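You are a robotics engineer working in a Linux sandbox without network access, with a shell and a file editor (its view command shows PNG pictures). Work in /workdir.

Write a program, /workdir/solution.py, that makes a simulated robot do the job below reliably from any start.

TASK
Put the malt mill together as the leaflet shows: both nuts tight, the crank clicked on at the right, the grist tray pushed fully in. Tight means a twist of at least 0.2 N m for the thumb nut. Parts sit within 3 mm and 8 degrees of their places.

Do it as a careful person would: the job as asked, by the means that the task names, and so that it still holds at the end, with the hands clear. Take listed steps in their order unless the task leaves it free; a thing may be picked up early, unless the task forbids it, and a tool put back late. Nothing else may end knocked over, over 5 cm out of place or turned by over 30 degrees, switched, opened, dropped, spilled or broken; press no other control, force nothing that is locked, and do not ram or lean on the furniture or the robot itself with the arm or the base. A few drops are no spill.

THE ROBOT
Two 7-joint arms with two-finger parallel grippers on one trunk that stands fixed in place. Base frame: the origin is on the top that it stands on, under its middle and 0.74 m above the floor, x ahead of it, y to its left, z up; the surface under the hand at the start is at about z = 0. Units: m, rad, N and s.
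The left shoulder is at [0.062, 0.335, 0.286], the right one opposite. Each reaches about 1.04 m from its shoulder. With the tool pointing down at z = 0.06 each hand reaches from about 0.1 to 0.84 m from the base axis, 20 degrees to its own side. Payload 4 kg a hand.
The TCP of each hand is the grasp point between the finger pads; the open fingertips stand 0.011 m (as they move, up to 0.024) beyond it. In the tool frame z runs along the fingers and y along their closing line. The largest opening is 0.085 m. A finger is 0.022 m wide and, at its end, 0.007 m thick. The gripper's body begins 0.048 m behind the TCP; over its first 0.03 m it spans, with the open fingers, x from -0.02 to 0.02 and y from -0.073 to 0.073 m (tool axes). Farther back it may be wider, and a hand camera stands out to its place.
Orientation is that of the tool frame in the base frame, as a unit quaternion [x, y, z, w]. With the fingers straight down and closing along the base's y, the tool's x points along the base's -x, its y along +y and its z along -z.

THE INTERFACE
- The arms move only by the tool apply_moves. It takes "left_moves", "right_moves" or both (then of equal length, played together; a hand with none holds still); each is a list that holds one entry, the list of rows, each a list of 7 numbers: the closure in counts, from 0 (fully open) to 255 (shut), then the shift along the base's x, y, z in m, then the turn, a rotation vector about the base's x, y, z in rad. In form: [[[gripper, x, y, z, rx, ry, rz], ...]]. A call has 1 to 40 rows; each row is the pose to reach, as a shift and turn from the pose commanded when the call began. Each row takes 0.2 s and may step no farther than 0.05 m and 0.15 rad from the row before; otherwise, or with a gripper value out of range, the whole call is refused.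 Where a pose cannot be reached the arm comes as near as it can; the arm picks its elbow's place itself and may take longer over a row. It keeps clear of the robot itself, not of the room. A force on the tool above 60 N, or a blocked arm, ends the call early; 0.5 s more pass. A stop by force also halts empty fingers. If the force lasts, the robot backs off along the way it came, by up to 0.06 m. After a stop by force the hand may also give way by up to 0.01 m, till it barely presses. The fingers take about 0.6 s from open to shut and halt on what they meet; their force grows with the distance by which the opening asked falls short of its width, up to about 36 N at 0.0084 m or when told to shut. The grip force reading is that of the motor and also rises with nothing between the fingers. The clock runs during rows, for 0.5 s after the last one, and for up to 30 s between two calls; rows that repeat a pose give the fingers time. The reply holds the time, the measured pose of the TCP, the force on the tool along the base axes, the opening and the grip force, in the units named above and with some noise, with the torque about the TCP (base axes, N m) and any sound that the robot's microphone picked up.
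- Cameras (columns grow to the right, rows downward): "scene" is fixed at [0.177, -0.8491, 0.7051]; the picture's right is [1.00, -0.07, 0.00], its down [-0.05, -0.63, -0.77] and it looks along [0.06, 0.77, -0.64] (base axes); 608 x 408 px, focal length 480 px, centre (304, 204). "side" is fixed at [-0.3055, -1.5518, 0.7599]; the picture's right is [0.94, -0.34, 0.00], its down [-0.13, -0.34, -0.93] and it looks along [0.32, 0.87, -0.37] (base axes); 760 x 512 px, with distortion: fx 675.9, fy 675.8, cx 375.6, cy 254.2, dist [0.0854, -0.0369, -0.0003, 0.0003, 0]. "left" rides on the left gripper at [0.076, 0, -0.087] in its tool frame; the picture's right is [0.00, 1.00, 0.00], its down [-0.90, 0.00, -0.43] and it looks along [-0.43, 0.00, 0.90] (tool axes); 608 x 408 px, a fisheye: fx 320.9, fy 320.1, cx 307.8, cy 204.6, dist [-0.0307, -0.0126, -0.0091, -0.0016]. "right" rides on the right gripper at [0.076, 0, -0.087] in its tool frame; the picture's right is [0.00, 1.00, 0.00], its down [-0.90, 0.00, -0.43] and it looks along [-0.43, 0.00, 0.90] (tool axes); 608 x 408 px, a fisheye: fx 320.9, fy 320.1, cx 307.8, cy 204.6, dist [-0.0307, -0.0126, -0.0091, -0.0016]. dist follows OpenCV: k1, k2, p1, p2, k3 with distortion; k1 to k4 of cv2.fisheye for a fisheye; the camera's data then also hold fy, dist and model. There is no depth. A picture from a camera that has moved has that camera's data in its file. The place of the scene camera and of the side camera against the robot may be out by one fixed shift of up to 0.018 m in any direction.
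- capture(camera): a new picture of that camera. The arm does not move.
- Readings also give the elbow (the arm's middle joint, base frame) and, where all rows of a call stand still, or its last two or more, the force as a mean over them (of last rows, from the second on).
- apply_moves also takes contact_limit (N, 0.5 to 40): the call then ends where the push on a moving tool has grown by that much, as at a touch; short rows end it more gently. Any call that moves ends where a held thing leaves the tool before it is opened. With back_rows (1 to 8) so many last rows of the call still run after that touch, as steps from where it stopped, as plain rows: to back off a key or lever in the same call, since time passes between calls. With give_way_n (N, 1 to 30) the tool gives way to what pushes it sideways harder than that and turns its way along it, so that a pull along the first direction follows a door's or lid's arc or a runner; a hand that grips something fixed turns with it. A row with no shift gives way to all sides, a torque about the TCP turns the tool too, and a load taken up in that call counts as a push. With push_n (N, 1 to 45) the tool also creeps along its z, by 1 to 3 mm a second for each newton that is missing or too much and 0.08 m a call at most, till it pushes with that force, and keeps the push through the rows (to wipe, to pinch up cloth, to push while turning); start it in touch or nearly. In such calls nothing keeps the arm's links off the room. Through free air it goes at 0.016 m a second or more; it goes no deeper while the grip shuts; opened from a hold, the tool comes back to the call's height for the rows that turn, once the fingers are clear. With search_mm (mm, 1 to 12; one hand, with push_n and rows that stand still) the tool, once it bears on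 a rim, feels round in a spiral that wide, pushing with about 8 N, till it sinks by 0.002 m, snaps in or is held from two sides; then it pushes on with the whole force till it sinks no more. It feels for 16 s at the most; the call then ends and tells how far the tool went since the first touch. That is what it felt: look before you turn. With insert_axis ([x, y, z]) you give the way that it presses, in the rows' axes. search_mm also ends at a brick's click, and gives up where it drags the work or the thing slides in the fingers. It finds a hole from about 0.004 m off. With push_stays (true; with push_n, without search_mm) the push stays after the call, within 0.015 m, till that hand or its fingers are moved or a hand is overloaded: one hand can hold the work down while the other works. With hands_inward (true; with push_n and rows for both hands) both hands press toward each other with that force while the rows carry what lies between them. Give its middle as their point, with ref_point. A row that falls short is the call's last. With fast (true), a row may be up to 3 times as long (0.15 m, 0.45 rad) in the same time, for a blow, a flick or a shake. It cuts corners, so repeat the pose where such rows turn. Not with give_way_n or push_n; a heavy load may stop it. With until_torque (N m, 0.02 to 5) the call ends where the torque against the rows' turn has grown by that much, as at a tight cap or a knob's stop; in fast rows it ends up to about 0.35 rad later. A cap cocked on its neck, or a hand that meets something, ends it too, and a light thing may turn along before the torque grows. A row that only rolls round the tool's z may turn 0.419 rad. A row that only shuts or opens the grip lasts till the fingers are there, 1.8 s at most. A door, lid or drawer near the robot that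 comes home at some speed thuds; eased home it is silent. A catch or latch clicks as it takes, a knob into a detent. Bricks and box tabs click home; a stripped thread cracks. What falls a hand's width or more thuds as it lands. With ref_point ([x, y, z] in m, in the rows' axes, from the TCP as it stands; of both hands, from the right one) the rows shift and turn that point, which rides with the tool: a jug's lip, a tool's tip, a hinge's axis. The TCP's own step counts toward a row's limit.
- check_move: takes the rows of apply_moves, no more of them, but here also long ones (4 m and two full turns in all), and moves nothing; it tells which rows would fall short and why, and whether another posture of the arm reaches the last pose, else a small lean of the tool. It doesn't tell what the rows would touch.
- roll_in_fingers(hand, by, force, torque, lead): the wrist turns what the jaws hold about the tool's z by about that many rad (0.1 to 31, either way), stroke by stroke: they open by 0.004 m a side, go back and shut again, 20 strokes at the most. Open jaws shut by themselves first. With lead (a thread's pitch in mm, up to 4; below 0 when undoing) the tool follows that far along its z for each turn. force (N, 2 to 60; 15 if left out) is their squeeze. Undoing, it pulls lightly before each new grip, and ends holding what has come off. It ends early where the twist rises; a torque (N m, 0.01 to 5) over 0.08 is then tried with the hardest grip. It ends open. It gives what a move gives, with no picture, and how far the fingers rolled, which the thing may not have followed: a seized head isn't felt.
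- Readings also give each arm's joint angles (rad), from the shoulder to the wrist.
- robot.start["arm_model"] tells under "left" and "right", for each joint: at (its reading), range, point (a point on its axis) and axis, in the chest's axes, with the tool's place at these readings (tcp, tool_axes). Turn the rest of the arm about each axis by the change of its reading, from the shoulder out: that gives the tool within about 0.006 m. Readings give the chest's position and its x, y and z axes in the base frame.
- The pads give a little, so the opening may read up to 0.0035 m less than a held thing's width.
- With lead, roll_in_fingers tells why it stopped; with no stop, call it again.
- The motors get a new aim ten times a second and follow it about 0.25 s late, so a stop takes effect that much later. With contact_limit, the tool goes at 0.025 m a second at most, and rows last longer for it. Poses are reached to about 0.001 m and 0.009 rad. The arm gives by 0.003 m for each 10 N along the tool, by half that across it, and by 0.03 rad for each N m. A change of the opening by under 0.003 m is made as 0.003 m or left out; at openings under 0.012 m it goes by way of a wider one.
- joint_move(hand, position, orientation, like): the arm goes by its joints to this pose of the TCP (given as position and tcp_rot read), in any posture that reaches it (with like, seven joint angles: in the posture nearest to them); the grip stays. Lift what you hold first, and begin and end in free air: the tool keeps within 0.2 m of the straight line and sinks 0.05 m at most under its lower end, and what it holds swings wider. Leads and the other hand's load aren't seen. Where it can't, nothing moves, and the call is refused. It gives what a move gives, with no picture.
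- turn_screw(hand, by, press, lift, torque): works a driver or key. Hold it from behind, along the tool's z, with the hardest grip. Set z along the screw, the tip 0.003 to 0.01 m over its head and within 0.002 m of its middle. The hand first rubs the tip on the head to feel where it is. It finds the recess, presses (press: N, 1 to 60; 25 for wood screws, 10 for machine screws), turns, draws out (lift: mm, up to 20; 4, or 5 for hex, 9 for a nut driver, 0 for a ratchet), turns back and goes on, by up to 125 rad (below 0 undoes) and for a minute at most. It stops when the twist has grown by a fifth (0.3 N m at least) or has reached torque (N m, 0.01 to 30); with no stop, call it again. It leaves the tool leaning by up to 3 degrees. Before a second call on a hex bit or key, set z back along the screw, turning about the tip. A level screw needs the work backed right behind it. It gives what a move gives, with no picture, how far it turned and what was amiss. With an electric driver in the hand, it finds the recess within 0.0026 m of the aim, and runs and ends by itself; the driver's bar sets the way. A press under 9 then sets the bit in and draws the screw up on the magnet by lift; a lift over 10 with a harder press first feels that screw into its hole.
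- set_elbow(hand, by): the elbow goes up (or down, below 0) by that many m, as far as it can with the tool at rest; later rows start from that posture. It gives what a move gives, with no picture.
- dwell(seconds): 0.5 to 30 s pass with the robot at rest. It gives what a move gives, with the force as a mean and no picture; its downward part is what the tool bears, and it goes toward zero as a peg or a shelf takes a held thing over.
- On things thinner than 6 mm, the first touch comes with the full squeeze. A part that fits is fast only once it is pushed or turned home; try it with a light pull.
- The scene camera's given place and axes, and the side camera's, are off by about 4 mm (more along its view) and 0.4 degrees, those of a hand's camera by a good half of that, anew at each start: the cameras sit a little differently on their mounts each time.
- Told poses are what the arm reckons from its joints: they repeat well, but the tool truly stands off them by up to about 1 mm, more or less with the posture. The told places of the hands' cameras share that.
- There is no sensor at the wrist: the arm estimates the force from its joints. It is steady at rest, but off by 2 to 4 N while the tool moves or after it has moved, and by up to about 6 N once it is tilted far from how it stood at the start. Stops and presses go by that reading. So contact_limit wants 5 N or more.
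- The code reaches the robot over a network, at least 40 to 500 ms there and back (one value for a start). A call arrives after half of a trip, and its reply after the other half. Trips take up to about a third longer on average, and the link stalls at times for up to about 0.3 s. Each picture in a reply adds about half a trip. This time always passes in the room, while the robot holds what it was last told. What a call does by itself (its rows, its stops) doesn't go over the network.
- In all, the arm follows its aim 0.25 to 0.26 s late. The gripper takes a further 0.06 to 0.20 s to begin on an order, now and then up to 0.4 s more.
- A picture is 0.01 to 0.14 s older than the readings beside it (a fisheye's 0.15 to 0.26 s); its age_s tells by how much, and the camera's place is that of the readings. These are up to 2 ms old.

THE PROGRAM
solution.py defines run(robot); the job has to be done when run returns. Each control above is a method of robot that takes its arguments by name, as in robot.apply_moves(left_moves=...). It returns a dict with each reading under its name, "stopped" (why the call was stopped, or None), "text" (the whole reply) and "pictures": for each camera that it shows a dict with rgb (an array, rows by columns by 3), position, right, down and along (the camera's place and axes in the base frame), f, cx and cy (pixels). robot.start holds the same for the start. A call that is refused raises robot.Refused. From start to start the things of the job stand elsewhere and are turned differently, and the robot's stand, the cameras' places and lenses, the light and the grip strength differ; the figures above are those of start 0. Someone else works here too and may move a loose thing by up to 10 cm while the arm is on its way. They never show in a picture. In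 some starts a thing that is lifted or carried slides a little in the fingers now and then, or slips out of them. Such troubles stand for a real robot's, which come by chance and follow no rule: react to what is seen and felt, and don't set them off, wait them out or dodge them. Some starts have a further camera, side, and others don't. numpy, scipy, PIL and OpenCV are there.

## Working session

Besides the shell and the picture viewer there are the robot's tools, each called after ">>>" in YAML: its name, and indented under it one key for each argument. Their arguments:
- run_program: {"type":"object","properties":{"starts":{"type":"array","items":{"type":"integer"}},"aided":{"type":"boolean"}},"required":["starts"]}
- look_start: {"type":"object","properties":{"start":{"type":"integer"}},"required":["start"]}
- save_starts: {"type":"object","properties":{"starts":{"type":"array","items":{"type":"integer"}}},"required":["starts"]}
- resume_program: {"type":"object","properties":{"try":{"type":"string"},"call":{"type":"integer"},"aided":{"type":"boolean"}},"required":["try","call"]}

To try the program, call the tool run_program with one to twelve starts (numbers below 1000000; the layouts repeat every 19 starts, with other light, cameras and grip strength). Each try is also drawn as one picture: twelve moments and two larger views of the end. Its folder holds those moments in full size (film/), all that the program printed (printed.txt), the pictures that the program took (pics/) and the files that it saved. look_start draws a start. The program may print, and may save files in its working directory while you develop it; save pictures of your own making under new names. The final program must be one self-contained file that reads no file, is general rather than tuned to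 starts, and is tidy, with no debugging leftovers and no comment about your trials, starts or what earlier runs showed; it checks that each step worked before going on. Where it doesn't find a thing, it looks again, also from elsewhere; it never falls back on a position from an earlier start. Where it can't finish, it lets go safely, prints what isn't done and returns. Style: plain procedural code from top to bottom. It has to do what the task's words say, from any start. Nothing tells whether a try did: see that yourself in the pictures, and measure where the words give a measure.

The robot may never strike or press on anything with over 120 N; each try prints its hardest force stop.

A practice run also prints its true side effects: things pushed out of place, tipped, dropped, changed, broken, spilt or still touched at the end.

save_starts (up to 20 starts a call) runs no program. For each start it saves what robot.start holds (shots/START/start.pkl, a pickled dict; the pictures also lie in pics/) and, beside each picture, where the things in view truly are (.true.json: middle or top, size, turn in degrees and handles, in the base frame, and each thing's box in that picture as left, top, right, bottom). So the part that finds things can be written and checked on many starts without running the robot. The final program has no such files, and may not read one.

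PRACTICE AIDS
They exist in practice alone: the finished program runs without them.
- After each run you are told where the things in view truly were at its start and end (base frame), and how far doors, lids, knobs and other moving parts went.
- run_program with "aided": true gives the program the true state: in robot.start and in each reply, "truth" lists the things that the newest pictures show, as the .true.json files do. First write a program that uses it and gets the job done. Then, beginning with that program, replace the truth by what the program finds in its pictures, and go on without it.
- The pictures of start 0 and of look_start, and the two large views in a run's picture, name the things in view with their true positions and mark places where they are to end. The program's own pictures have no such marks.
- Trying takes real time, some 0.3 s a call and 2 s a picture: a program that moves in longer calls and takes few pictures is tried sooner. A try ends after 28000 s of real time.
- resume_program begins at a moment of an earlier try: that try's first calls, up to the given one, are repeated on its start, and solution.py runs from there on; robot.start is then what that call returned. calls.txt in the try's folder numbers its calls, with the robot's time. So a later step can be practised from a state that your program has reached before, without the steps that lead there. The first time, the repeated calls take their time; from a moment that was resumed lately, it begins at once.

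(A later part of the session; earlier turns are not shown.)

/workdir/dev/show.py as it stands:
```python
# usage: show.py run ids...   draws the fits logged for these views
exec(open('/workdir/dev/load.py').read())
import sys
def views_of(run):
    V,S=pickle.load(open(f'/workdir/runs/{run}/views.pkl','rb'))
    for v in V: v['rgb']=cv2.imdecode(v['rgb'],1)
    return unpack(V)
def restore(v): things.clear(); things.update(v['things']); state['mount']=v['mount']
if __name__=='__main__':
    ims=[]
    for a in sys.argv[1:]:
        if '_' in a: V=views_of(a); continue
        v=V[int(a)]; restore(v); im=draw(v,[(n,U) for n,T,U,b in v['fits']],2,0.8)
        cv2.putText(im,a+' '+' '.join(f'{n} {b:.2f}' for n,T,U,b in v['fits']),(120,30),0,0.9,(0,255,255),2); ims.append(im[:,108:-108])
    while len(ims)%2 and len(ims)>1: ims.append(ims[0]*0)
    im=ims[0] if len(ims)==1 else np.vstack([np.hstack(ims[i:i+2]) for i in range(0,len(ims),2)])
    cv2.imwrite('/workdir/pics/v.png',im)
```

```bash
cd /workdir; sed -i 's/stopped in row \([0-9]*\) ([a-z]* hand): the force on the tool changed.*/touch/' runs/016*/log.txt; sed -n '16,200p' runs/016_start10/log.txt | cut -c1-170
```

```text
persist t86.2 lower_in roller
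  pick t86.2 roller left cost 0.2 w34
    fit roller v[12] b0.35 d(-0.0,-1.6,0.0) r(0.0,0.0,0.1) at(394.9,-330.6,22.5)
    apply_moves t109.5 l p(394.3,-327.9,35.9) F[-0.6, 0.5, 0.5] w54.4 q[ 1.   1.2 -0.3  0.7  0.2  1.1  0.4] {} 
    width 0.0337
  bring t112.3 left
    fit roller v[13] b0.49 d(0.2,0.3,-0.2) r(-0.3,-0.2,0.0) at(346.8,-81.1,132.5)
    fit frame v[13] b0.50 d(0.4,-0.3,0.0) r(0.0,0.0,0.0) at(346.8,-80.9,0.0)
    apply_moves t121.6 l p(346.9,-78.0,105.3) F[1.6, 0.4, -0.4] w33.7 q[ 0.6  0.6 -0.4  1.8  0.2  0.6  0.5] {} touch
  release t121.6 left
  check_seat t124.9 left roller
    fit roller v[14] b0.43 d(0.5,-0.5,0.7) r(-0.0,-0.1,-0.2) at(346.9,-81.0,92.2)
    fit frame v[14] b0.50 d(0.4,-0.1,0.3) r(0.0,0.0,-0.0) at(346.7,-80.7,0.3)
  TRUTH [([0.347, -0.091, 0.092], 180.0, 90)]
persist t126.2 lower_in plate
  pick t126.2 plate left cost 0.0 w40
    fit plate v[15] b0.63 d(0.3,-0.7,0.0) r(0.0,0.0,-0.1) at(214.5,-210.4,4.0)
    apply_moves t137.6 l p(214.4,-210.3,68.5) F[-1.1, -0.7, -1.7] w58.0 q[ 1.3  0.8  0.1  1.4 -0.1  0.9 -1.2] {} 
    width 0.0399
  bring t141.2 left
    fit plate v[16] b0.54 d(0.4,-1.0,0.6) r(0.5,0.1,0.5) at(366.3,-81.7,112.1)
    fit frame v[16] b0.52 d(0.1,-0.2,0.2) r(0.0,0.0,0.0) at(346.4,-80.8,0.2)
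    apply_moves t155.0 l p(368.2,-80.3,132.7) F[1.0, 2.0, 4.2] w39.9 q[ 0.6  0.8 -0.7  1.5  0.5  1.1  1.8] {} 
  release t155.0 left
  check_seat t158.8 left plate
    fit plate v[17] b0.62 d(0.9,-0.4,-0.6) r(0.1,-0.4,0.1) at(368.2,-81.1,67.4)
    fit frame v[17] b0.54 d(0.2,-0.3,-0.0) r(0.0,0.0,0.0) at(346.6,-80.8,-0.0)
  TRUTH [([0.368, -0.08, 0.096], 90.0, 0)]
persist t160.1 lower_in cap 1
  pick t160.1 cap 1 left cost 0.4 w62
    fit cap 1 v[18] b0.76 d(-0.5,-1.1,0.0) r(0.0,0.0,-0.2) at(233.1,320.9,0.0)
    apply_moves t176.1 l p(238.1,320.1,21.1) F[0.0, -0.3, -0.7] w76.3 q[0.1 0.7 0.  2.4 0.  0.5 0. ] {} 
    width 0.0621
  bring t179.4 left
    fit cap 1 v[19] b0.65 d(0.5,0.5,-0.0) r(-0.4,-1.4,0.1) at(346.4,-40.8,139.5)
    fit frame v[19] b0.47 d(-0.1,-0.1,0.2) r(0.0,0.0,0.0) at(346.2,-80.6,0.2)
    apply_moves t192.5 l p(347.0,-44.9,119.6) F[-1.1, 1.3, -0.7] w62.1 q[ 0.9  0.8 -0.3  1.3  0.4  1.4  0.3] {} touch
  release t192.5 left
  check_seat t196.0 left cap 1
    fit cap 1 v[20] b0.63 d(-0.0,-0.2,-0.3) r(-0.7,0.2,-0.3) at(346.5,-40.8,97.7)
    fit frame v[20] b0.54 d(-0.4,0.0,-0.2) r(0.0,0.0,0.1) at(346.0,-80.6,-0.2)
  TRUTH [([0.347, -0.04, 0.104], -90.0, 0), ([0.284, -0.031, 0.006], 163.0, 0)]
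persist t197.2 lower_in cap 2
  pick t197.2 cap 2 left cost 0.4 w62
    fit cap 2 v[21] b0.72 d(0.5,-1.0,0.0) r(0.0,0.0,-0.4) at(283.7,-31.3,0.0)
    apply_moves t209.6 l p(278.6,-29.9,21.3) F[1.5, 0.0, 1.5] w76.3 q[ 0.9  0.7 -0.4  2.2  1.6  0.6  0.7] {} 
    width 0.0621
  bring t213.2 left
    fit cap 2 v[22] b0.64 d(-1.2,-0.3,0.9) r(0.2,-0.8,0.4) at(346.3,-121.3,139.0)
    fit frame v[22] b0.53 d(0.1,-0.3,0.2) r(0.0,0.0,0.0) at(346.5,-80.8,0.2)
    apply_moves t231.9 l p(346.3,-114.7,119.8) F[1.6, -0.5, 6.5] w62.1 q[ 0.9  0.6  0.1  1.9 -0.6  0.5 -1.9] {} 
  release t231.9 left
  check_seat t236.0 left cap 2
    fit cap 2 v[23] b0.66 d(-0.2,-0.3,-0.2) r(-1.0,0.1,0.2) at(345.9,-120.9,97.8)
    fit frame v[23] b0.57 d(0.3,-0.5,-0.1) r(0.0,0.0,0.0) at(346.6,-81.0,-0.1)
  TRUTH [([0.347, -0.04, 0.104], -90.0, 0), ([0.347, -0.12, 0.104], 90.0, 0)]
persist t237.1 lower_in nut 1
  pick t237.1 nut 1 left cost 0.0 w25
    fit nut 1 v[24] b0.52 d(0.2,-1.1,0.0) r(0.0,0.0,-0.0) at(206.4,-79.3,0.0)
    apply_moves t255.0 l p(205.5,-79.7,26.9) F[0.3, -1.3, 0.5] w43.2 q[ 0.8  0.9 -0.7  1.9  0.8  0.7  1.2] {} 
    width 0.0252
  bring t258.1 left
    fit nut 1 v[25] b0.47 d(-1.0,-0.9,0.3) r(0.6,-1.6,0.0) at(326.4,-41.5,139.2)
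    fit frame v[25] b0.51 d(0.2,-0.5,0.1) r(0.0,0.0,0.1) at(346.5,-81.0,0.1)
    apply_moves t267.3 l p(325.2,-40.1,143.8) F[2.9, 0.4, 1.4] w25.2 q[ 0.4  0.7 -0.9  1.7  0.6  1.1  1.7] {} touch
  release t267.3 left
  check_seat t270.7 left nut 1
    fit nut 1 v[26] b0.53 d(0.1,-0.3,0.3) r(-0.0,-0.7,-0.0) at(325.7,-40.8,116.3)
    fit frame v[26] b0.52 d(0.3,-0.5,0.0) r(0.0,0.0,-0.0) at(346.7,-81.0,0.0)
  TRUTH [([0.403, 0.023, 0.007], 149.0, 0), ([0.326, -0.04, 0.123], -153.0, 0)]
persist t272.1 tighten nut 1
    fit nut 1 v[27] b0.59 d(-0.3,-0.5,0.0) r(0.0,0.0,0.0) at(325.3,-41.0,116.0)
    apply_moves t287.0 l p(325.1,-40.8,142.9) F[0.0, -0.2, -0.4] w40.5 q[ 1.   0.5  0.1  1.7 -0.1  0.9 -2.1] {} 
    roll_in_fingers t298.5 l p(327.1,-40.0,142.3) F[0.6, -0.2, -0.2] w38.8 q[ 0.3  0.8 -1.   1.7  0.7  1.1  1.6] {'fingers rolled': 4.398, 'strokes': 2} 
    roll_in_fingers t318.1 l p(327.1,-40.0,142.4) F[-1.0, 2.0, -0.1] w38.4 q[ 0.4  0.7 -0.9  1.7  0.6  1.   1.7] {'fingers rolled': 4.398, 'strokes': 2} 
    roll_in_fingers t337.4 l p(326.5,-40.0,140.9) F[0.7, -0.9, -0.6] w38.4 q[ 0.4  0.7 -0.9  1.7  0.6  1.   1.7] {'fingers rolled': 4.398, 'strokes': 2} 
    roll_in_fingers t357.3 l p(326.6,-40.1,140.3) F[0.6, 2.5, 1.0] w38.4 q[ 0.4  0.7 -0.9  1.7  0.6  1.   1.7] {'fingers rolled': 4.398, 'strokes': 2} 
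    roll_in_fingers t376.9 l p(326.0,-40.1,139.9) F[0.0, 0.9, -0.2] w38.1 q[ 0.4  0.7 -0.9  1.7  0.6  1.   1.7] {'fingers rolled': 4.398, 'strokes': 2} 
    roll_in_fingers t396.8 l p(326.9,-40.0,138.3) F[0.0, -0.8, -0.8] w38.8 q[ 0.4  0.7 -0.9  1.7  0.6  1.   1.7] {'fingers rolled': 4.398, 'strokes': 2} 
    roll_in_fingers t416.4 l p(326.9,-40.3,138.5) F[1.1, -1.4, -0.6] w38.1 q[ 0.4  0.7 -0.9  1.7  0.6  1.   1.7] {'fingers rolled': 4.398, 'strokes': 2} 
    roll_in_fingers t435.9 l p(326.4,-39.9,137.5) F[0.0, -0.9, -1.5] w38.4 q[ 0.4  0.7 -0.8  1.7  0.6  1.   1.7] {'fingers rolled': 4.398, 'strokes': 2} 
    roll_in_fingers t462.4 l p(325.6,-39.5,137.4) F[-0.2, 1.2, -0.6] w38.1 q[ 0.7  0.6 -0.3  1.7  0.2  0.9 -0.1] {'fingers rolled': 2.915, 'strokes': 3} the twist at the 
  check_seat t464.5 left nut 1
    fit nut 1 v[28] b0.58 d(-0.4,-0.0,0.6) r(1.1,0.0,-0.0) at(325.1,-40.5,110.6)
    fit frame v[28] b0.49 d(-0.3,-0.1,-0.2) r(0.0,0.0,0.0) at(346.1,-80.7,-0.2)
  TRUTH [([0.403, 0.023, 0.007], 149.0, 0), ([0.326, -0.04, 0.117], -179.0, 0)]
persist t465.9 lower_in nut 2
  pick t465.9 nut 2 left cost 0.0 w25
    fit nut 2 v[29] b0.60 d(0.3,-0.9,0.0) r(0.0,0.0,-0.0) at(402.0,22.7,0.0)
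    apply_moves t478.4 l p(401.5,22.9,26.8) F[0.0, -1.1, -0.9] w43.5 q[ 0.8  0.7  0.1  1.8 -0.1  0.6 -1.2] {} 
    width 0.0252
  bring t481.4 left
    fit nut 2 v[30] b0.38 d(-1.0,0.6,0.4) r(-0.6,-2.0,0.0) at(324.0,-121.5,139.5)
    fit frame v[30] b0.46 d(-0.1,-0.3,-0.0) r(0.0,0.0,-0.0) at(346.3,-80.9,-0.0)
    apply_moves t492.2 l p(324.3,-120.9,143.1) F[0.9, -0.8, 1.8] w24.8 q[ 1.1  0.7  0.1  1.5 -0.   1.  -1.5] {} touch
  release t492.2 left
  check_seat t495.7 left nut 2
    fit nut 2 v[31] b0.56 d(-0.1,-0.4,0.2) r(-0.4,0.9,0.0) at(325.0,-120.8,116.2)
    fit frame v[31] b0.47 d(-0.0,-0.3,-0.0) r(0.0,0.0,-0.1) at(346.4,-80.9,-0.0)
  TRUTH [([0.326, -0.12, 0.123], 149.0, 0), ([0.326, -0.04, 0.117], -179.0, 0)]
persist t497.0 tighten nut 2
    fit nut 2 v[32] b0.57 d(-0.0,-0.6,0.0) r(0.0,0.0,0.0) at(325.2,-121.0,116.0)
    apply_moves t505.8 l p(325.5,-121.2,142.9) F[-1.2, -1.8, 0.8] w39.6 q[ 1.2  0.7  0.2  1.5 -0.2  1.  -2.1] {} 
    roll_in_fingers t516.8 l p(327.1,-120.3,142.5) F[-1.8, -0.7, 0.2] w38.4 q[ 0.6  0.8 -0.8  1.5  0.6  1.1  1.7] {'fingers rolled': 4.398, 'strokes': 2} 
    roll_in_fingers t536.4 l p(327.0,-119.7,141.7) F[-1.8, 0.9, 0.6] w38.8 q[ 0.6  0.8 -0.8  1.5  0.6  1.1  1.7] {'fingers rolled': 4.398, 'strokes': 2} 
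    roll_in_fingers t556.2 l p(327.6,-120.2,141.0) F[-1.8, -0.4, -0.4] w38.1 q[ 0.6  0.8 -0.8  1.5  0.6  1.1  1.7] {'fingers rolled': 4.398, 'strokes': 2} 
    roll_in_fingers t576.0 l p(326.9,-120.1,140.3) F[-1.1, -0.5, 0.7] w38.8 q[ 0.6  0.8 -0.8  1.5  0.6  1.1  1.7] {'fingers rolled': 4.398, 'strokes': 2} 
    roll_in_fingers t595.7 l p(326.6,-120.2,139.1) F[-0.5, 0.6, -0.9] w38.4 q[ 0.6  0.8 -0.8  1.4  0.6  1.1  1.7] {'fingers rolled': 4.398, 'strokes': 2} 
    roll_in_fingers t615.4 l p(326.5,-120.0,139.3) F[3.8, 1.4, -0.2] w38.4 q[ 0.6  0.8 -0.8  1.5  0.6  1.1  1.7] {'fingers rolled': 4.398, 'strokes': 2} 
    roll_in_fingers t635.0 l p(327.3,-120.1,138.1) F[-0.2, 0.0, -1.4] w38.8 q[ 0.6  0.8 -0.8  1.5  0.6  1.1  1.7] {'fingers rolled': 4.398, 'strokes': 2} 
    roll_in_fingers t654.6 l p(326.9,-119.9,137.5) F[0.0, 2.5, 0.2] w38.1 q[ 0.6  0.8 -0.8  1.5  0.6  1.1  1.7] {'fingers rolled': 4.398, 'strokes': 2} 
    roll_in_fingers t680.5 l p(325.9,-120.5,137.8) F[0.4, -0.3, 0.4] w39.3 q[ 0.8  0.7 -0.4  1.5  0.3  1.   0.2] {'fingers rolled': 2.339, 'strokes': 3} the twist at the 
  check_seat t682.7 left nut 2
    fit nut 2 v[33] b0.63 d(0.2,0.1,0.3) r(0.9,0.3,0.0) at(325.3,-120.4,110.3)
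    fit frame v[33] b0.52 d(0.4,0.0,-0.3) r(0.0,0.0,-0.0) at(346.7,-80.5,-0.3)
  TRUTH [([0.326, -0.12, 0.117], 126.0, 0), ([0.326, -0.04, 0.117], -179.0, 0)]
persist t684.0 lower_in hopper
  pick t684.0 hopper left cost 0.0 w2
    fit hopper v[34] b0.70 d(0.2,-1.1,0.0) r(0.0,0.0,-0.1) at(361.5,166.0,0.0)
    apply_moves t697.4 l p(318.7,178.2,90.7) F[1.4, -0.9, 0.4] w22.4 q[ 0.7  0.4  0.2  2.3 -0.2  0.5 -1.6] {} 
    width 0.0027
  bring t700.7 left
    fit hopper v[35] b0.59 d(1.2,-2.7,4.8) r(0.5,-0.3,0.1) at(370.0,-83.1,133.4)
    fit frame v[35] b0.43 d(0.5,-0.1,0.1) r(0.0,0.0,0.2) at(346.8,-80.7,0.1)
    fit hopper v[36] b0.60 d(0.1,0.1,0.4) r(-0.1,0.0,0.1) at(367.9,-80.2,137.7)
    fit frame v[36] b0.50 d(0.3,0.5,-0.0) r(0.0,0.0,-0.0) at(346.7,-80.1,-0.0)
    apply_moves t716.0 l p(411.1,-78.0,207.2) F[-1.1, -0.4, -1.1] w2.7 q[ 0.7  0.6 -0.3  1.3  0.2  1.2  0.6] {} touch
  release t716.0 left
  check_seat t719.5 left hopper
    fit hopper v[37] b0.73 d(-0.6,1.1,-0.1) r(0.1,0.2,0.2) at(366.7,-79.6,109.9)
    fit frame v[37] b0.59 d(0.4,-0.1,-0.1) r(0.0,0.0,-0.1) at(346.7,-80.7,-0.1)
  TRUTH [([0.367, -0.08, 0.152], 90.0, 0)]
persist t721.1 lower_in guard
  pick t721.1 guard left cost 0.2 w16
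    fit guard v[38] b0.53 d(-0.6,-1.0,0.0) r(0.0,0.0,-0.1) at(185.5,89.7,0.0)
    apply_moves t741.3 l p(188.5,89.2,35.1) F[0.2, 0.3, -0.9] w38.1 q[ 0.8  0.6 -0.1  2.3 -0.2  0.4 -0.6] {} 
    width 0.016
  bring t744.4 left
    fit guard v[39] b0.49 d(1.2,-0.8,-1.5) r(0.1,-0.1,0.2) at(365.9,-81.6,209.4)
    fit frame v[39] b0.47 d(0.3,0.1,0.0) r(0.0,0.0,0.0) at(346.7,-80.5,0.0)
    fit guard v[40] b0.47 d(0.1,-0.0,0.3) r(-0.2,-0.0,-0.0) at(367.4,-80.8,207.8)
    fit frame v[40] b0.48 d(0.4,-0.0,-0.0) r(0.0,0.0,0.1) at(346.7,-80.6,-0.0)
    apply_moves t764.1 l p(366.1,-80.1,209.4) F[-1.3, 3.2, 9.5] w16.0 q[ 0.7  0.5 -0.5  1.5  0.5  1.1  1.8] {} 
  release t764.1 left
  check_seat t768.0 left guard
    fit guard v[41] b0.43 d(1.0,-0.1,0.2) r(-0.0,-0.6,-0.1) at(368.4,-80.7,174.2)
    fit frame v[41] b0.50 d(0.3,0.0,0.0) r(0.0,0.0,-0.0) at(346.6,-80.5,0.0)
  TRUTH [([0.368, -0.08, 0.188], 90.0, 0)]
persist t769.5 click_on crank
  pick t769.5 crank right cost 0.2 w21
    fit crank v[42] b0.52 d(0.2,-0.0,0.0) r(0.0,0.0,-0.2) at(282.1,-270.4,11.0)
    apply_moves t792.1 r p(305.2,-343.5,29.1) F[-0.9, -0.2, 0.8] w39.3 q[-0.3  0.6 -0.1  2.3 -0.1  0.4 -2. ] {} 
    width 0.0216
  bring t795.1 right
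    fit crank v[43] b0.42 d(-0.6,0.4,-0.5) r(-0.7,0.3,0.2) at(345.9,-166.9,91.5)
    fit frame v[43] b0.42 d(-0.4,0.7,0.1) r(0.0,0.0,0.1) at(346.0,-79.9,0.1)
    apply_moves t806.4 r p(412.1,-178.5,97.1) F[0.2, -9.9, 2.6] w21.6 q[ 0.1  0.7 -0.3  1.6  0.1  1.2 -2. ] {} 
    apply_moves t808.4 r p(412.5,-176.8,96.4) F[-1.4, -3.7, 1.4] w21.6 q[ 0.1  0.7 -0.3  1.6  0.1  1.2 -2. ] {'heard': 'snap'} touch
  release t808.4 right
  TRUTH [([0.345, -0.167, 0.062], 180.0, 90)]
persist t811.9 let_hang crank
    apply_moves t821.5 r p(346.9,-189.6,47.6) F[-2.4, -2.1, -1.0] w60.4 q[-0.6  0.8 -0.7  2.4 -0.5  0.2 -1. ] {} 
  TRUTH [([0.347, -0.167, 0.062], 168.0, 90)]
persist t826.0 slide_in tray
  shift t826.0 tray
  pick t826.0 tray right cost 0.0 w8
    fit tray v[46] b0.66 d(-1.0,-0.1,0.0) r(0.0,0.0,-1.0) at(522.9,-390.5,0.0)
    apply_moves t839.8 r p(530.6,-333.2,38.4) F[-0.9, 0.5, 1.0] w27.5 q[-0.1  0.7 -0.2  1.8  0.2  0.7 -1.9] {} 
    width 0.008
  set_down t842.9 right
    apply_moves t853.0 r p(241.8,61.0,38.4) F[-2.0, -0.1, 7.8] w8.0 q[ 0.8  0.8 -0.5  1.9  0.6  0.7 -1.7] {} 
  release t853.0 right
  pick t856.7 tray right cost 0.0 w8
    fit tray v[47] b0.57 d(1.1,1.0,0.0) r(0.0,-0.0,0.1) at(300.9,61.8,0.0)
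    apply_moves t874.1 r p(242.8,62.0,37.9) F[-0.9, 0.4, -0.1] w28.1 q[ 0.4  1.1 -1.2  1.9  1.2  1.1  1. ] {} 
    width 0.008
  bring t877.1 right
    fit tray v[48] b0.47 d(-0.6,0.8,-0.6) r(-0.0,-0.6,-0.0) at(247.2,-79.8,10.2)
    fit frame v[48] b0.00 d(0.0,0.0,0.0) r(0.0,0.0,0.0) at(346.4,-80.6,0.0)
    apply_moves t890.6 r p(261.3,-80.7,48.9) F[-0.6, 1.4, -0.7] w8.0 q[ 0.1  1.  -1.3  2.2  1.2  1.   1. ] {} 
    apply_moves t892.4 r p(262.0,-80.2,41.9) F[-0.5, -0.8, 7.7] w8.0 q[ 0.1  1.  -1.3  2.2  1.3  1.   1. ] {} 
  release t892.4 right
  TRUTH [([0.307, -0.08, 0.024], -90.0, 0)]
persist t896.0 push_home tray
    apply_moves t905.2 r p(262.5,-80.3,39.5) F[-2.2, 0.9, -0.7] w0.0 q[ 0.3  0.9 -1.1  2.3  1.4  0.9  0.7] {} touch
```

```bash
cd /workdir && awk '/click_on/{f=1} f' runs/016_start4/log.txt | cut -c1-170; grep -n 'find crank' runs/016_start4/log.txt
```

```text
persist t926.5 click_on crank
  pick t926.5 crank left cost 0.2 w21
    fit crank v[40] b0.53 d(-0.5,-1.6,0.0) r(0.0,0.0,-0.0) at(324.6,-124.0,11.0)
    apply_moves t938.4 l p(362.6,-189.5,29.5) F[-2.1, -1.3, 0.2] w39.1 q[ 0.9  1.1 -0.5  1.   0.6  1.3  0.5] {} 
    width 0.022
  bring t941.2 left
    fit crank v[41] b0.37 d(-0.3,-0.5,0.3) r(-0.2,0.8,0.5) at(397.2,-18.0,91.6)
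    fit frame v[41] b0.53 d(-1.2,-0.3,-0.3) r(0.0,0.0,0.1) at(395.8,69.0,-0.3)
    apply_moves t950.8 l p(456.8,-45.7,110.6) F[0.5, -3.3, -1.2] w22.0 q[ 0.6  0.9 -0.5  1.2  0.5  1.3  0.4] {} touch
PRINT crank: it does not go onto the shaft
  recover t950.8 crank
  set_down t952.4 left
    apply_moves t958.9 l p(360.3,-105.9,105.9) F[-2.1, -0.9, 0.2] w21.7 q[ 0.8  0.9 -0.5  1.2  0.5  1.3  0.2] {} 
  release t958.9 left
  find_again t962.3 crank
  find crank False
  find crank ('(405.0,-375.5,11.0)', '(0.0,0.0,-1.4)')
  pick t1016.0 crank right cost 0.2 w21
    fit crank v[51] b0.24 d(0.5,-0.7,0.0) r(0.0,0.0,0.7) at(405.5,-376.2,11.0)
    apply_moves t1031.1 r p(464.9,-422.9,29.7) F[-0.2, 0.9, 3.6] w39.1 q[-0.2  0.7  0.3  1.9 -0.6  0.7 -0.7] {} 
PRINT crank: the fingers did not close on it as they should
  recover t1032.3 crank
  find_again t1035.5 crank
  find crank ('(403.8,-432.9,11.0)', '(0.0,0.0,-1.1)')
  pick t1048.5 crank right cost 0.2 w21
    fit crank v[55] b0.26 d(0.6,-0.6,0.0) r(0.0,0.0,0.6) at(404.4,-433.4,11.0)
    apply_moves t1063.2 r p(464.5,-478.3,33.7) F[-1.4, 0.8, 2.9] w39.1 q[-0.2  0.7  0.3  1.8 -0.6  0.8 -0.6] {} touch
PRINT crank: the fingers met something on their way down
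  recover t1063.2 crank
  find_again t1066.0 crank
  find crank ('(403.9,-432.6,11.0)', '(0.0,0.0,-1.3)')
  pick t1078.3 crank right cost 0.2 w21
    fit crank v[59] b0.22 d(1.8,-0.3,0.0) r(0.0,0.0,-0.6) at(405.7,-432.9,11.0)
    apply_moves t1092.6 r p(464.6,-478.8,33.9) F[0.4, 2.5, 4.0] w38.4 q[-0.3  0.7  0.3  1.8 -0.6  0.8 -0.6] {} touch
PRINT crank: the fingers met something on their way down
  recover t1092.6 crank
  find_again t1095.5 crank
  find crank ('(403.8,-432.8,11.0)', '(0.0,0.0,-1.2)')
EXC Stuck('it went wrong too often') 
PRINT Not done (it went wrong too often): crank, tray
END t 1114.5 real 1557 None
9:  find crank ('(325.1,-122.4,11.0)', '(0.0,0.0,-22.8)')
180:  find crank False
181:  find crank ('(405.0,-375.5,11.0)', '(0.0,0.0,-1.4)')
188:  find crank ('(403.8,-432.9,11.0)', '(0.0,0.0,-1.1)')
195:  find crank ('(403.9,-432.6,11.0)', '(0.0,0.0,-1.3)')
202:  find crank ('(403.8,-432.8,11.0)', '(0.0,0.0,-1.2)')
```

```bash
cd /workdir && tail -qn1 runs/016*/log.txt; ls -la --time-style=full-iso runs/016_start10 runs/016_start1 | cut -c30-; head -5 runs/016_start10/calls.txt; nproc; grep -h 'persist' runs/016_start1/log.txt | tr '\n' ';'; echo;  grep -h 'persist' runs/016_start4/log.txt | tr '\n' ';'; echo; grep -h 'roll_in' runs/016_start4/log.txt | head -4; grep -h 'roll_in' runs/016_start1/log.txt | head -3; python3 dev/show.py 016_start4 41 016_start10 43 44 45
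```

```text
END t 859.1 real 937 None
END t 922.9 real 821 None
END t 1114.5 real 1557 None


 4096 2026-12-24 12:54:23.093953598 +0000 .
 4096 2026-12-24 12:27:24.541179882 +0000 ..
 9726 1970-01-01 00:00:00.000000000 +0000 calls.txt
 4096 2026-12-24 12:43:26.217215030 +0000 film
08383 1970-01-01 00:00:00.000000000 +0000 film.png
13895 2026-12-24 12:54:23.093953598 +0000 log.txt
 4096 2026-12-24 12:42:49.587815115 +0000 pics
   26 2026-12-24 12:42:49.593213692 +0000 printed.txt
   42 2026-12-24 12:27:21.709869310 +0000 solution.py
51278 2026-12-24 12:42:59.405214050 +0000 views.pkl



 4096 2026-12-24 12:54:23.095166478 +0000 .
 4096 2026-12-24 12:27:24.541179882 +0000 ..
 8211 1970-01-01 00:00:00.000000000 +0000 calls.txt
 4096 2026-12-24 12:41:46.153211373 +0000 film
13174 1970-01-01 00:00:00.000000000 +0000 film.png
14025 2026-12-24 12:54:23.095166478 +0000 log.txt
 4096 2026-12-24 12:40:56.376613023 +0000 pics
   26 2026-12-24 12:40:56.381209554 +0000 printed.txt
   42 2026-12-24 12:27:23.337952103 +0000 solution.py
22680 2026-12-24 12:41:05.381209883 +0000 views.pkl
1 1.1 s apply_moves
2 3.0 s apply_moves
3 8.2 s apply_moves
4 10.5 s apply_moves
5 13.2 s joint_move
2
persist t82.7 lower_in roller;persist t120.8 lower_in plate;persist t152.8 lower_in cap 1;persist t181.1 lower_in cap 2;persist t212.8 lower_in nut 1;persist t241.2 tighten nut 1;persist t428.4 lower_in nut 2;persist t474.0 tighten nut 2;persist t660.8 lower_in hopper;persist t689.6 lower_in guard;persist t743.3 click_on crank;persist t782.5 let_hang crank;persist t795.5 slide_in tray;persist t837.5 push_home tray;
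persist t91.5 lower_in roller;persist t130.2 lower_in plate;persist t160.0 lower_in cap 1;persist t193.3 lower_in cap 2;persist t225.1 lower_in nut 1;persist t303.6 tighten nut 1;persist t617.5 lower_in nut 2;persist t677.5 tighten nut 2;persist t858.7 lower_in hopper;persist t888.0 lower_in guard;persist t926.5 click_on crank;
    roll_in_fingers t322.6 l p(376.0,109.8,142.6) F[-2.0, -1.5, -1.1] w38.4 q[ 0.   0.5 -0.8  1.9  0.5  0.9  1.7] {'fingers rolled': 4.398, 'strokes': 2} 
    roll_in_fingers t341.6 l p(376.4,110.1,141.3) F[-1.3, -2.0, 1.2] w38.8 q[ 0.   0.5 -0.8  1.9  0.5  0.9  1.7] {'fingers rolled': 4.398, 'strokes': 2} 
    roll_in_fingers t360.8 l p(376.1,109.9,140.7) F[-2.1, -0.9, 1.5] w38.4 q[ 0.   0.5 -0.8  1.9  0.5  0.9  1.7] {'fingers rolled': 4.398, 'strokes': 2} 
    roll_in_fingers t379.7 l p(376.2,110.1,139.7) F[-0.5, -1.9, 2.7] w38.4 q[ 0.   0.5 -0.8  1.9  0.5  0.9  1.7] {'fingers rolled': 4.398, 'strokes': 2} 
    roll_in_fingers t265.0 l p(375.4,110.1,142.6) F[0.8, 0.8, -1.5] w38.3 q[-0.   0.6 -0.9  1.9  0.6  0.9  1.7] {'fingers rolled': 4.398, 'strokes': 2} 
    roll_in_fingers t284.4 l p(374.7,109.8,141.7) F[0.4, 0.9, -0.5] w38.9 q[ 0.   0.5 -0.8  1.9  0.5  0.9  1.7] {'fingers rolled': 4.398, 'strokes': 2} 
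    roll_in_fingers t303.6 l p(375.3,109.9,140.7) F[1.1, 0.3, -1.0] w38.3 q[ 0.   0.5 -0.8  1.9  0.5  0.9  1.7] {'fingers rolled': 4.398, 'strokes': 2} 
```

View /workdir/pics/v.png

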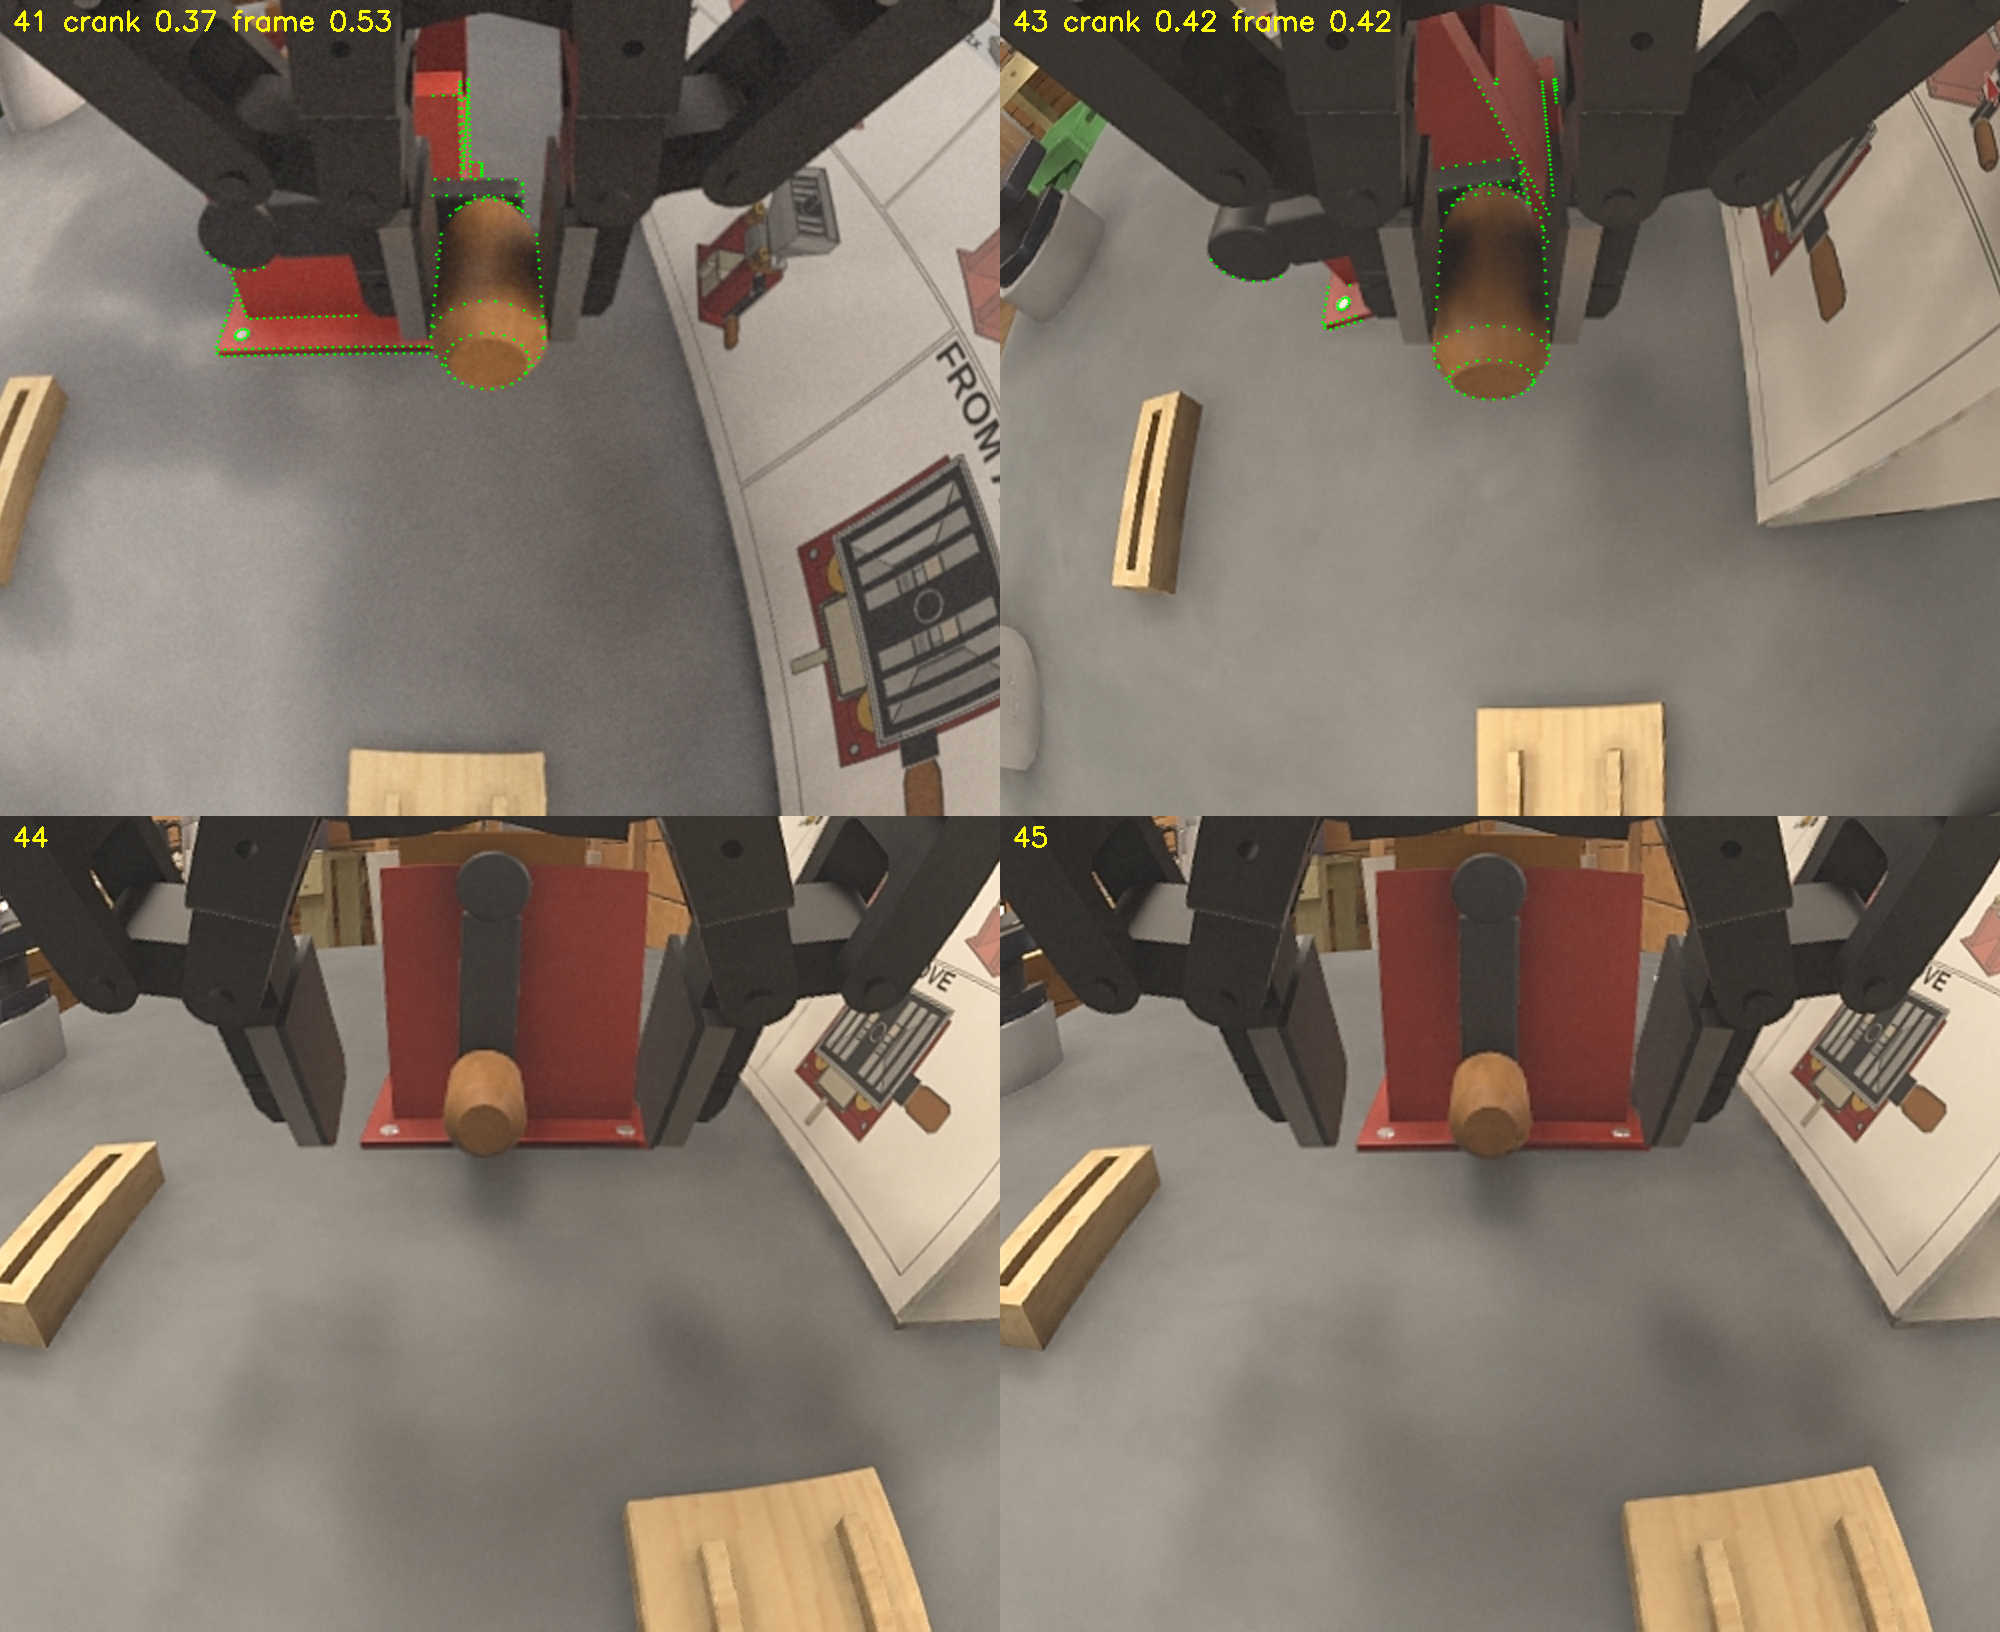

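```bash
cd /workdir && awk '/lower_in nut 1/{f=1} /lower_in hopper/{f=0} f' runs/016_start4/log.txt | cut -c1-150 | grep -v 'fit frame' | head -60;  awk '{print $4}' runs/016_start4/calls.txt | sort | uniq -c; awk '{print $4}' runs/016_start10/calls.txt | sort | uniq -c
```

```text
persist t225.1 lower_in nut 1
  pick t225.1 nut 1 left cost 0.6 w25
    fit nut 1 v[24] b0.55 d(-0.5,0.6,0.0) r(0.0,0.0,-0.0) at(214.7,258.2,0.0)
    apply_moves t286.5 l p(224.3,263.8,25.0) F[-1.0, 1.1, 0.5] w42.9 q[-0.   0.8  0.   2.3 -0.4  0.7 -0. ] {} 
    width 0.0247
  bring t289.3 left
    fit nut 1 v[25] b0.37 d(0.3,0.0,0.5) r(-0.0,-0.3,0.0) at(375.6,109.0,139.7)
    apply_moves t299.4 l p(385.4,115.2,142.6) F[-3.2, 0.5, 1.0] w24.7 q[ 0.3  0.7  0.   1.6 -0.4  1.3 -0.6] {} touch
  release t299.4 left
  check_seat t302.4 left nut 1
    fit nut 1 v[26] b0.53 d(0.0,0.4,0.6) r(-0.2,0.3,-0.0) at(376.0,109.8,116.6)
  TRUTH [([0.376, 0.11, 0.123], -90.0, 0), ([0.157, 0.159, 0.007], -87.0, 0)]
persist t303.6 tighten nut 1
    fit nut 1 v[27] b0.52 d(-0.2,0.2,0.0) r(0.0,0.0,0.0) at(375.7,109.6,116.0)
    apply_moves t311.8 l p(375.3,110.1,143.0) F[-1.4, -2.2, 1.5] w40.3 q[ 0.8  0.4  0.3  2.  -0.2  0.8 -2. ] {} 
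    roll_in_fingers t322.6 l p(376.0,109.8,142.6) F[-2.0, -1.5, -1.1] w38.4 q[ 0.   0.5 -0.8  1.9  0.5  0.9  1.7] {'fingers rolled': 4.398, 'strokes':
    roll_in_fingers t341.6 l p(376.4,110.1,141.3) F[-1.3, -2.0, 1.2] w38.8 q[ 0.   0.5 -0.8  1.9  0.5  0.9  1.7] {'fingers rolled': 4.398, 'strokes': 
    roll_in_fingers t360.8 l p(376.1,109.9,140.7) F[-2.1, -0.9, 1.5] w38.4 q[ 0.   0.5 -0.8  1.9  0.5  0.9  1.7] {'fingers rolled': 4.398, 'strokes': 
    roll_in_fingers t379.7 l p(376.2,110.1,139.7) F[-0.5, -1.9, 2.7] w38.4 q[ 0.   0.5 -0.8  1.9  0.5  0.9  1.7] {'fingers rolled': 4.398, 'strokes': 
    roll_in_fingers t398.9 l p(376.0,109.8,139.9) F[-2.7, -0.9, 1.2] w38.8 q[ 0.   0.5 -0.8  1.9  0.5  0.9  1.7] {'fingers rolled': 4.398, 'strokes': 
    roll_in_fingers t418.1 l p(376.3,109.9,138.8) F[-0.3, -1.0, -0.9] w38.4 q[ 0.   0.5 -0.8  1.9  0.5  0.9  1.7] {'fingers rolled': 4.398, 'strokes':
    roll_in_fingers t437.3 l p(376.1,110.2,138.4) F[-1.6, -0.3, 0.1] w38.8 q[ 0.   0.5 -0.8  2.   0.5  0.9  1.7] {'fingers rolled': 4.398, 'strokes': 
    roll_in_fingers t456.6 l p(376.4,110.0,137.5) F[-2.6, -0.7, -0.1] w38.4 q[ 0.   0.5 -0.8  1.9  0.5  0.9  1.7] {'fingers rolled': 4.398, 'strokes':
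    roll_in_fingers t495.0 l p(375.5,110.0,136.7) F[-1.6, -2.5, 0.0] w38.4 q[ 0.4  0.4 -0.3  2.   0.2  0.8  0.1] {'fingers rolled': 4.398, 'strokes': 
    roll_in_fingers t512.0 l p(376.2,109.9,137.1) F[-1.1, -2.6, 1.2] w38.8 q[ 0.   0.5 -0.8  1.9  0.5  0.9  1.7] {'fingers rolled': 4.398, 'strokes': 
    roll_in_fingers t532.4 l p(375.6,109.7,137.5) F[-1.4, -2.9, 1.0] w38.0 q[ 0.   0.5 -0.8  2.   0.5  0.9  1.7] {'fingers rolled': 4.398, 'strokes': 
    roll_in_fingers t552.5 l p(376.2,109.9,137.0) F[-0.6, 0.1, -0.2] w38.0 q[ 0.   0.5 -0.8  1.9  0.5  0.9  1.7] {'fingers rolled': 4.398, 'strokes': 
    roll_in_fingers t574.9 l p(374.5,109.4,137.1) F[-0.6, -0.1, 1.5] w37.6 q[ 0.   0.5 -0.8  2.   0.5  0.9  1.7] {'fingers rolled': 4.398, 'strokes': 
    roll_in_fingers t606.0 l p(376.4,110.0,137.2) F[-1.5, -1.5, 0.9] w37.6 q[ 0.   0.6 -0.8  1.9  0.5  0.9  1.8] {'fingers rolled': 4.398, 'strokes': 
  check_seat t616.4 left nut 1
    fit nut 1 v[28] b0.56 d(-0.3,0.3,0.8) r(-0.7,-0.7,-0.0) at(375.7,109.7,110.8)
  TRUTH [([0.376, 0.11, 0.117], -123.0, 0), ([0.157, 0.159, 0.007], -87.0, 0)]
persist t617.5 lower_in nut 2
  pick t617.5 nut 2 right cost 0.2 w25
    fit nut 2 v[29] b0.62 d(-0.1,0.5,0.0) r(0.0,0.0,-0.0) at(157.3,159.2,0.0)
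    apply_moves t660.4 r p(154.8,157.9,26.8) F[0.8, 0.5, 2.5] w43.3 q[ 1.1  0.9 -0.6  1.8  1.   0.7  1.3] {} 
    width 0.0251
  bring t663.1 right
    fit nut 2 v[30] b0.58 d(-0.2,0.6,-0.0) r(-0.7,-0.9,0.1) at(375.7,29.1,139.6)
    apply_moves t673.3 r p(374.1,30.5,143.2) F[-0.9, -0.4, 1.7] w25.1 q[ 0.6  0.6 -0.6  1.7  0.6  1.   1.4] {} touch
  release t673.3 right
  check_seat t676.3 right nut 2
    fit nut 2 v[31] b0.58 d(0.0,1.1,0.9) r(-0.3,-0.9,-0.1) at(376.1,30.5,116.9)
  TRUTH [([0.376, 0.11, 0.117], -123.0, 0), ([0.376, 0.03, 0.123], -133.0, 0)]
persist t677.5 tighten nut 2
    fit nut 2 v[32] b0.52 d(0.4,0.8,0.0) r(0.0,0.0,0.0) at(376.5,30.2,116.0)
    apply_moves t684.3 r p(377.0,30.5,143.0) F[-1.7, 1.4, 0.8] w40.3 q[ 0.4  0.7 -0.7  1.6  0.5  1.   1.8] {} 
    roll_in_fingers t695.2 r p(376.5,30.0,142.5) F[0.9, 2.0, 1.0] w38.4 q[ 1.1  0.6  0.4  1.7 -0.3  1.  -2. ] {'fingers rolled': 4.398, 'strokes': 2} 
    roll_in_fingers t714.4 r p(376.7,30.3,142.2) F[-1.5, 1.6, 1.1] w38.8 q[ 1.1  0.6  0.4  1.7 -0.2  0.9 -2. ] {'fingers rolled': 4.398, 'strokes': 2}
    roll_in_fingers t733.7 r p(376.7,30.2,140.8) F[-0.6, 0.5, 1.3] w38.4 q[ 1.1  0.6  0.4  1.7 -0.2  0.9 -2. ] {'fingers rolled': 4.398, 'strokes': 2}
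    roll_in_fingers t752.9 r p(377.1,29.3,140.5) F[0.2, 1.4, 0.8] w38.8 q[ 1.1  0.6  0.4  1.7 -0.2  0.9 -2. ] {'fingers rolled': 4.398, 'strokes': 2} 
    roll_in_fingers t772.1 r p(377.0,29.9,139.4) F[-0.3, 1.0, 0.3] w38.4 q[ 1.1  0.6  0.4  1.7 -0.2  0.9 -2. ] {'fingers rolled': 4.398, 'strokes': 2}
    roll_in_fingers t791.3 r p(377.0,30.3,138.2) F[-0.2, 1.9, 1.3] w38.4 q[ 1.1  0.6  0.4  1.7 -0.2  0.9 -2. ] {'fingers rolled': 4.398, 'strokes': 2}
    roll_in_fingers t810.5 r p(377.1,29.6,137.6) F[1.3, 0.8, 1.5] w38.8 q[ 1.1  0.6  0.4  1.7 -0.2  0.9 -2. ] {'fingers rolled': 4.398, 'strokes': 2} 
    roll_in_fingers t829.7 r p(377.1,29.6,137.6) F[0.8, 1.8, 0.7] w38.4 q[ 1.1  0.6  0.4  1.7 -0.2  0.9 -2. ] {'fingers rolled': 4.398, 'strokes': 2} 
    roll_in_fingers t855.3 r p(376.3,29.5,136.7) F[0.0, 0.6, 2.3] w39.1 q[ 0.7  0.6 -0.2  1.6  0.2  0.9 -0.1] {'fingers rolled': 2.915, 'strokes': 3} 
  check_seat t857.3 right nut 2
    fit nut 2 v[33] b0.57 d(0.4,0.7,0.1) r(-0.8,0.2,-0.0) at(376.4,30.1,110.1)
  TRUTH [([0.376, 0.11, 0.117], -123.0, 0), ([0.376, 0.03, 0.117], -158.0, 0)]
    257 apply_moves
     73 capture
    296 check_move
     13 joint_move
     23 roll_in_fingers
    235 apply_moves
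     64 capture
     34 check_move
      7 joint_move
     18 roll_in_fingers
```

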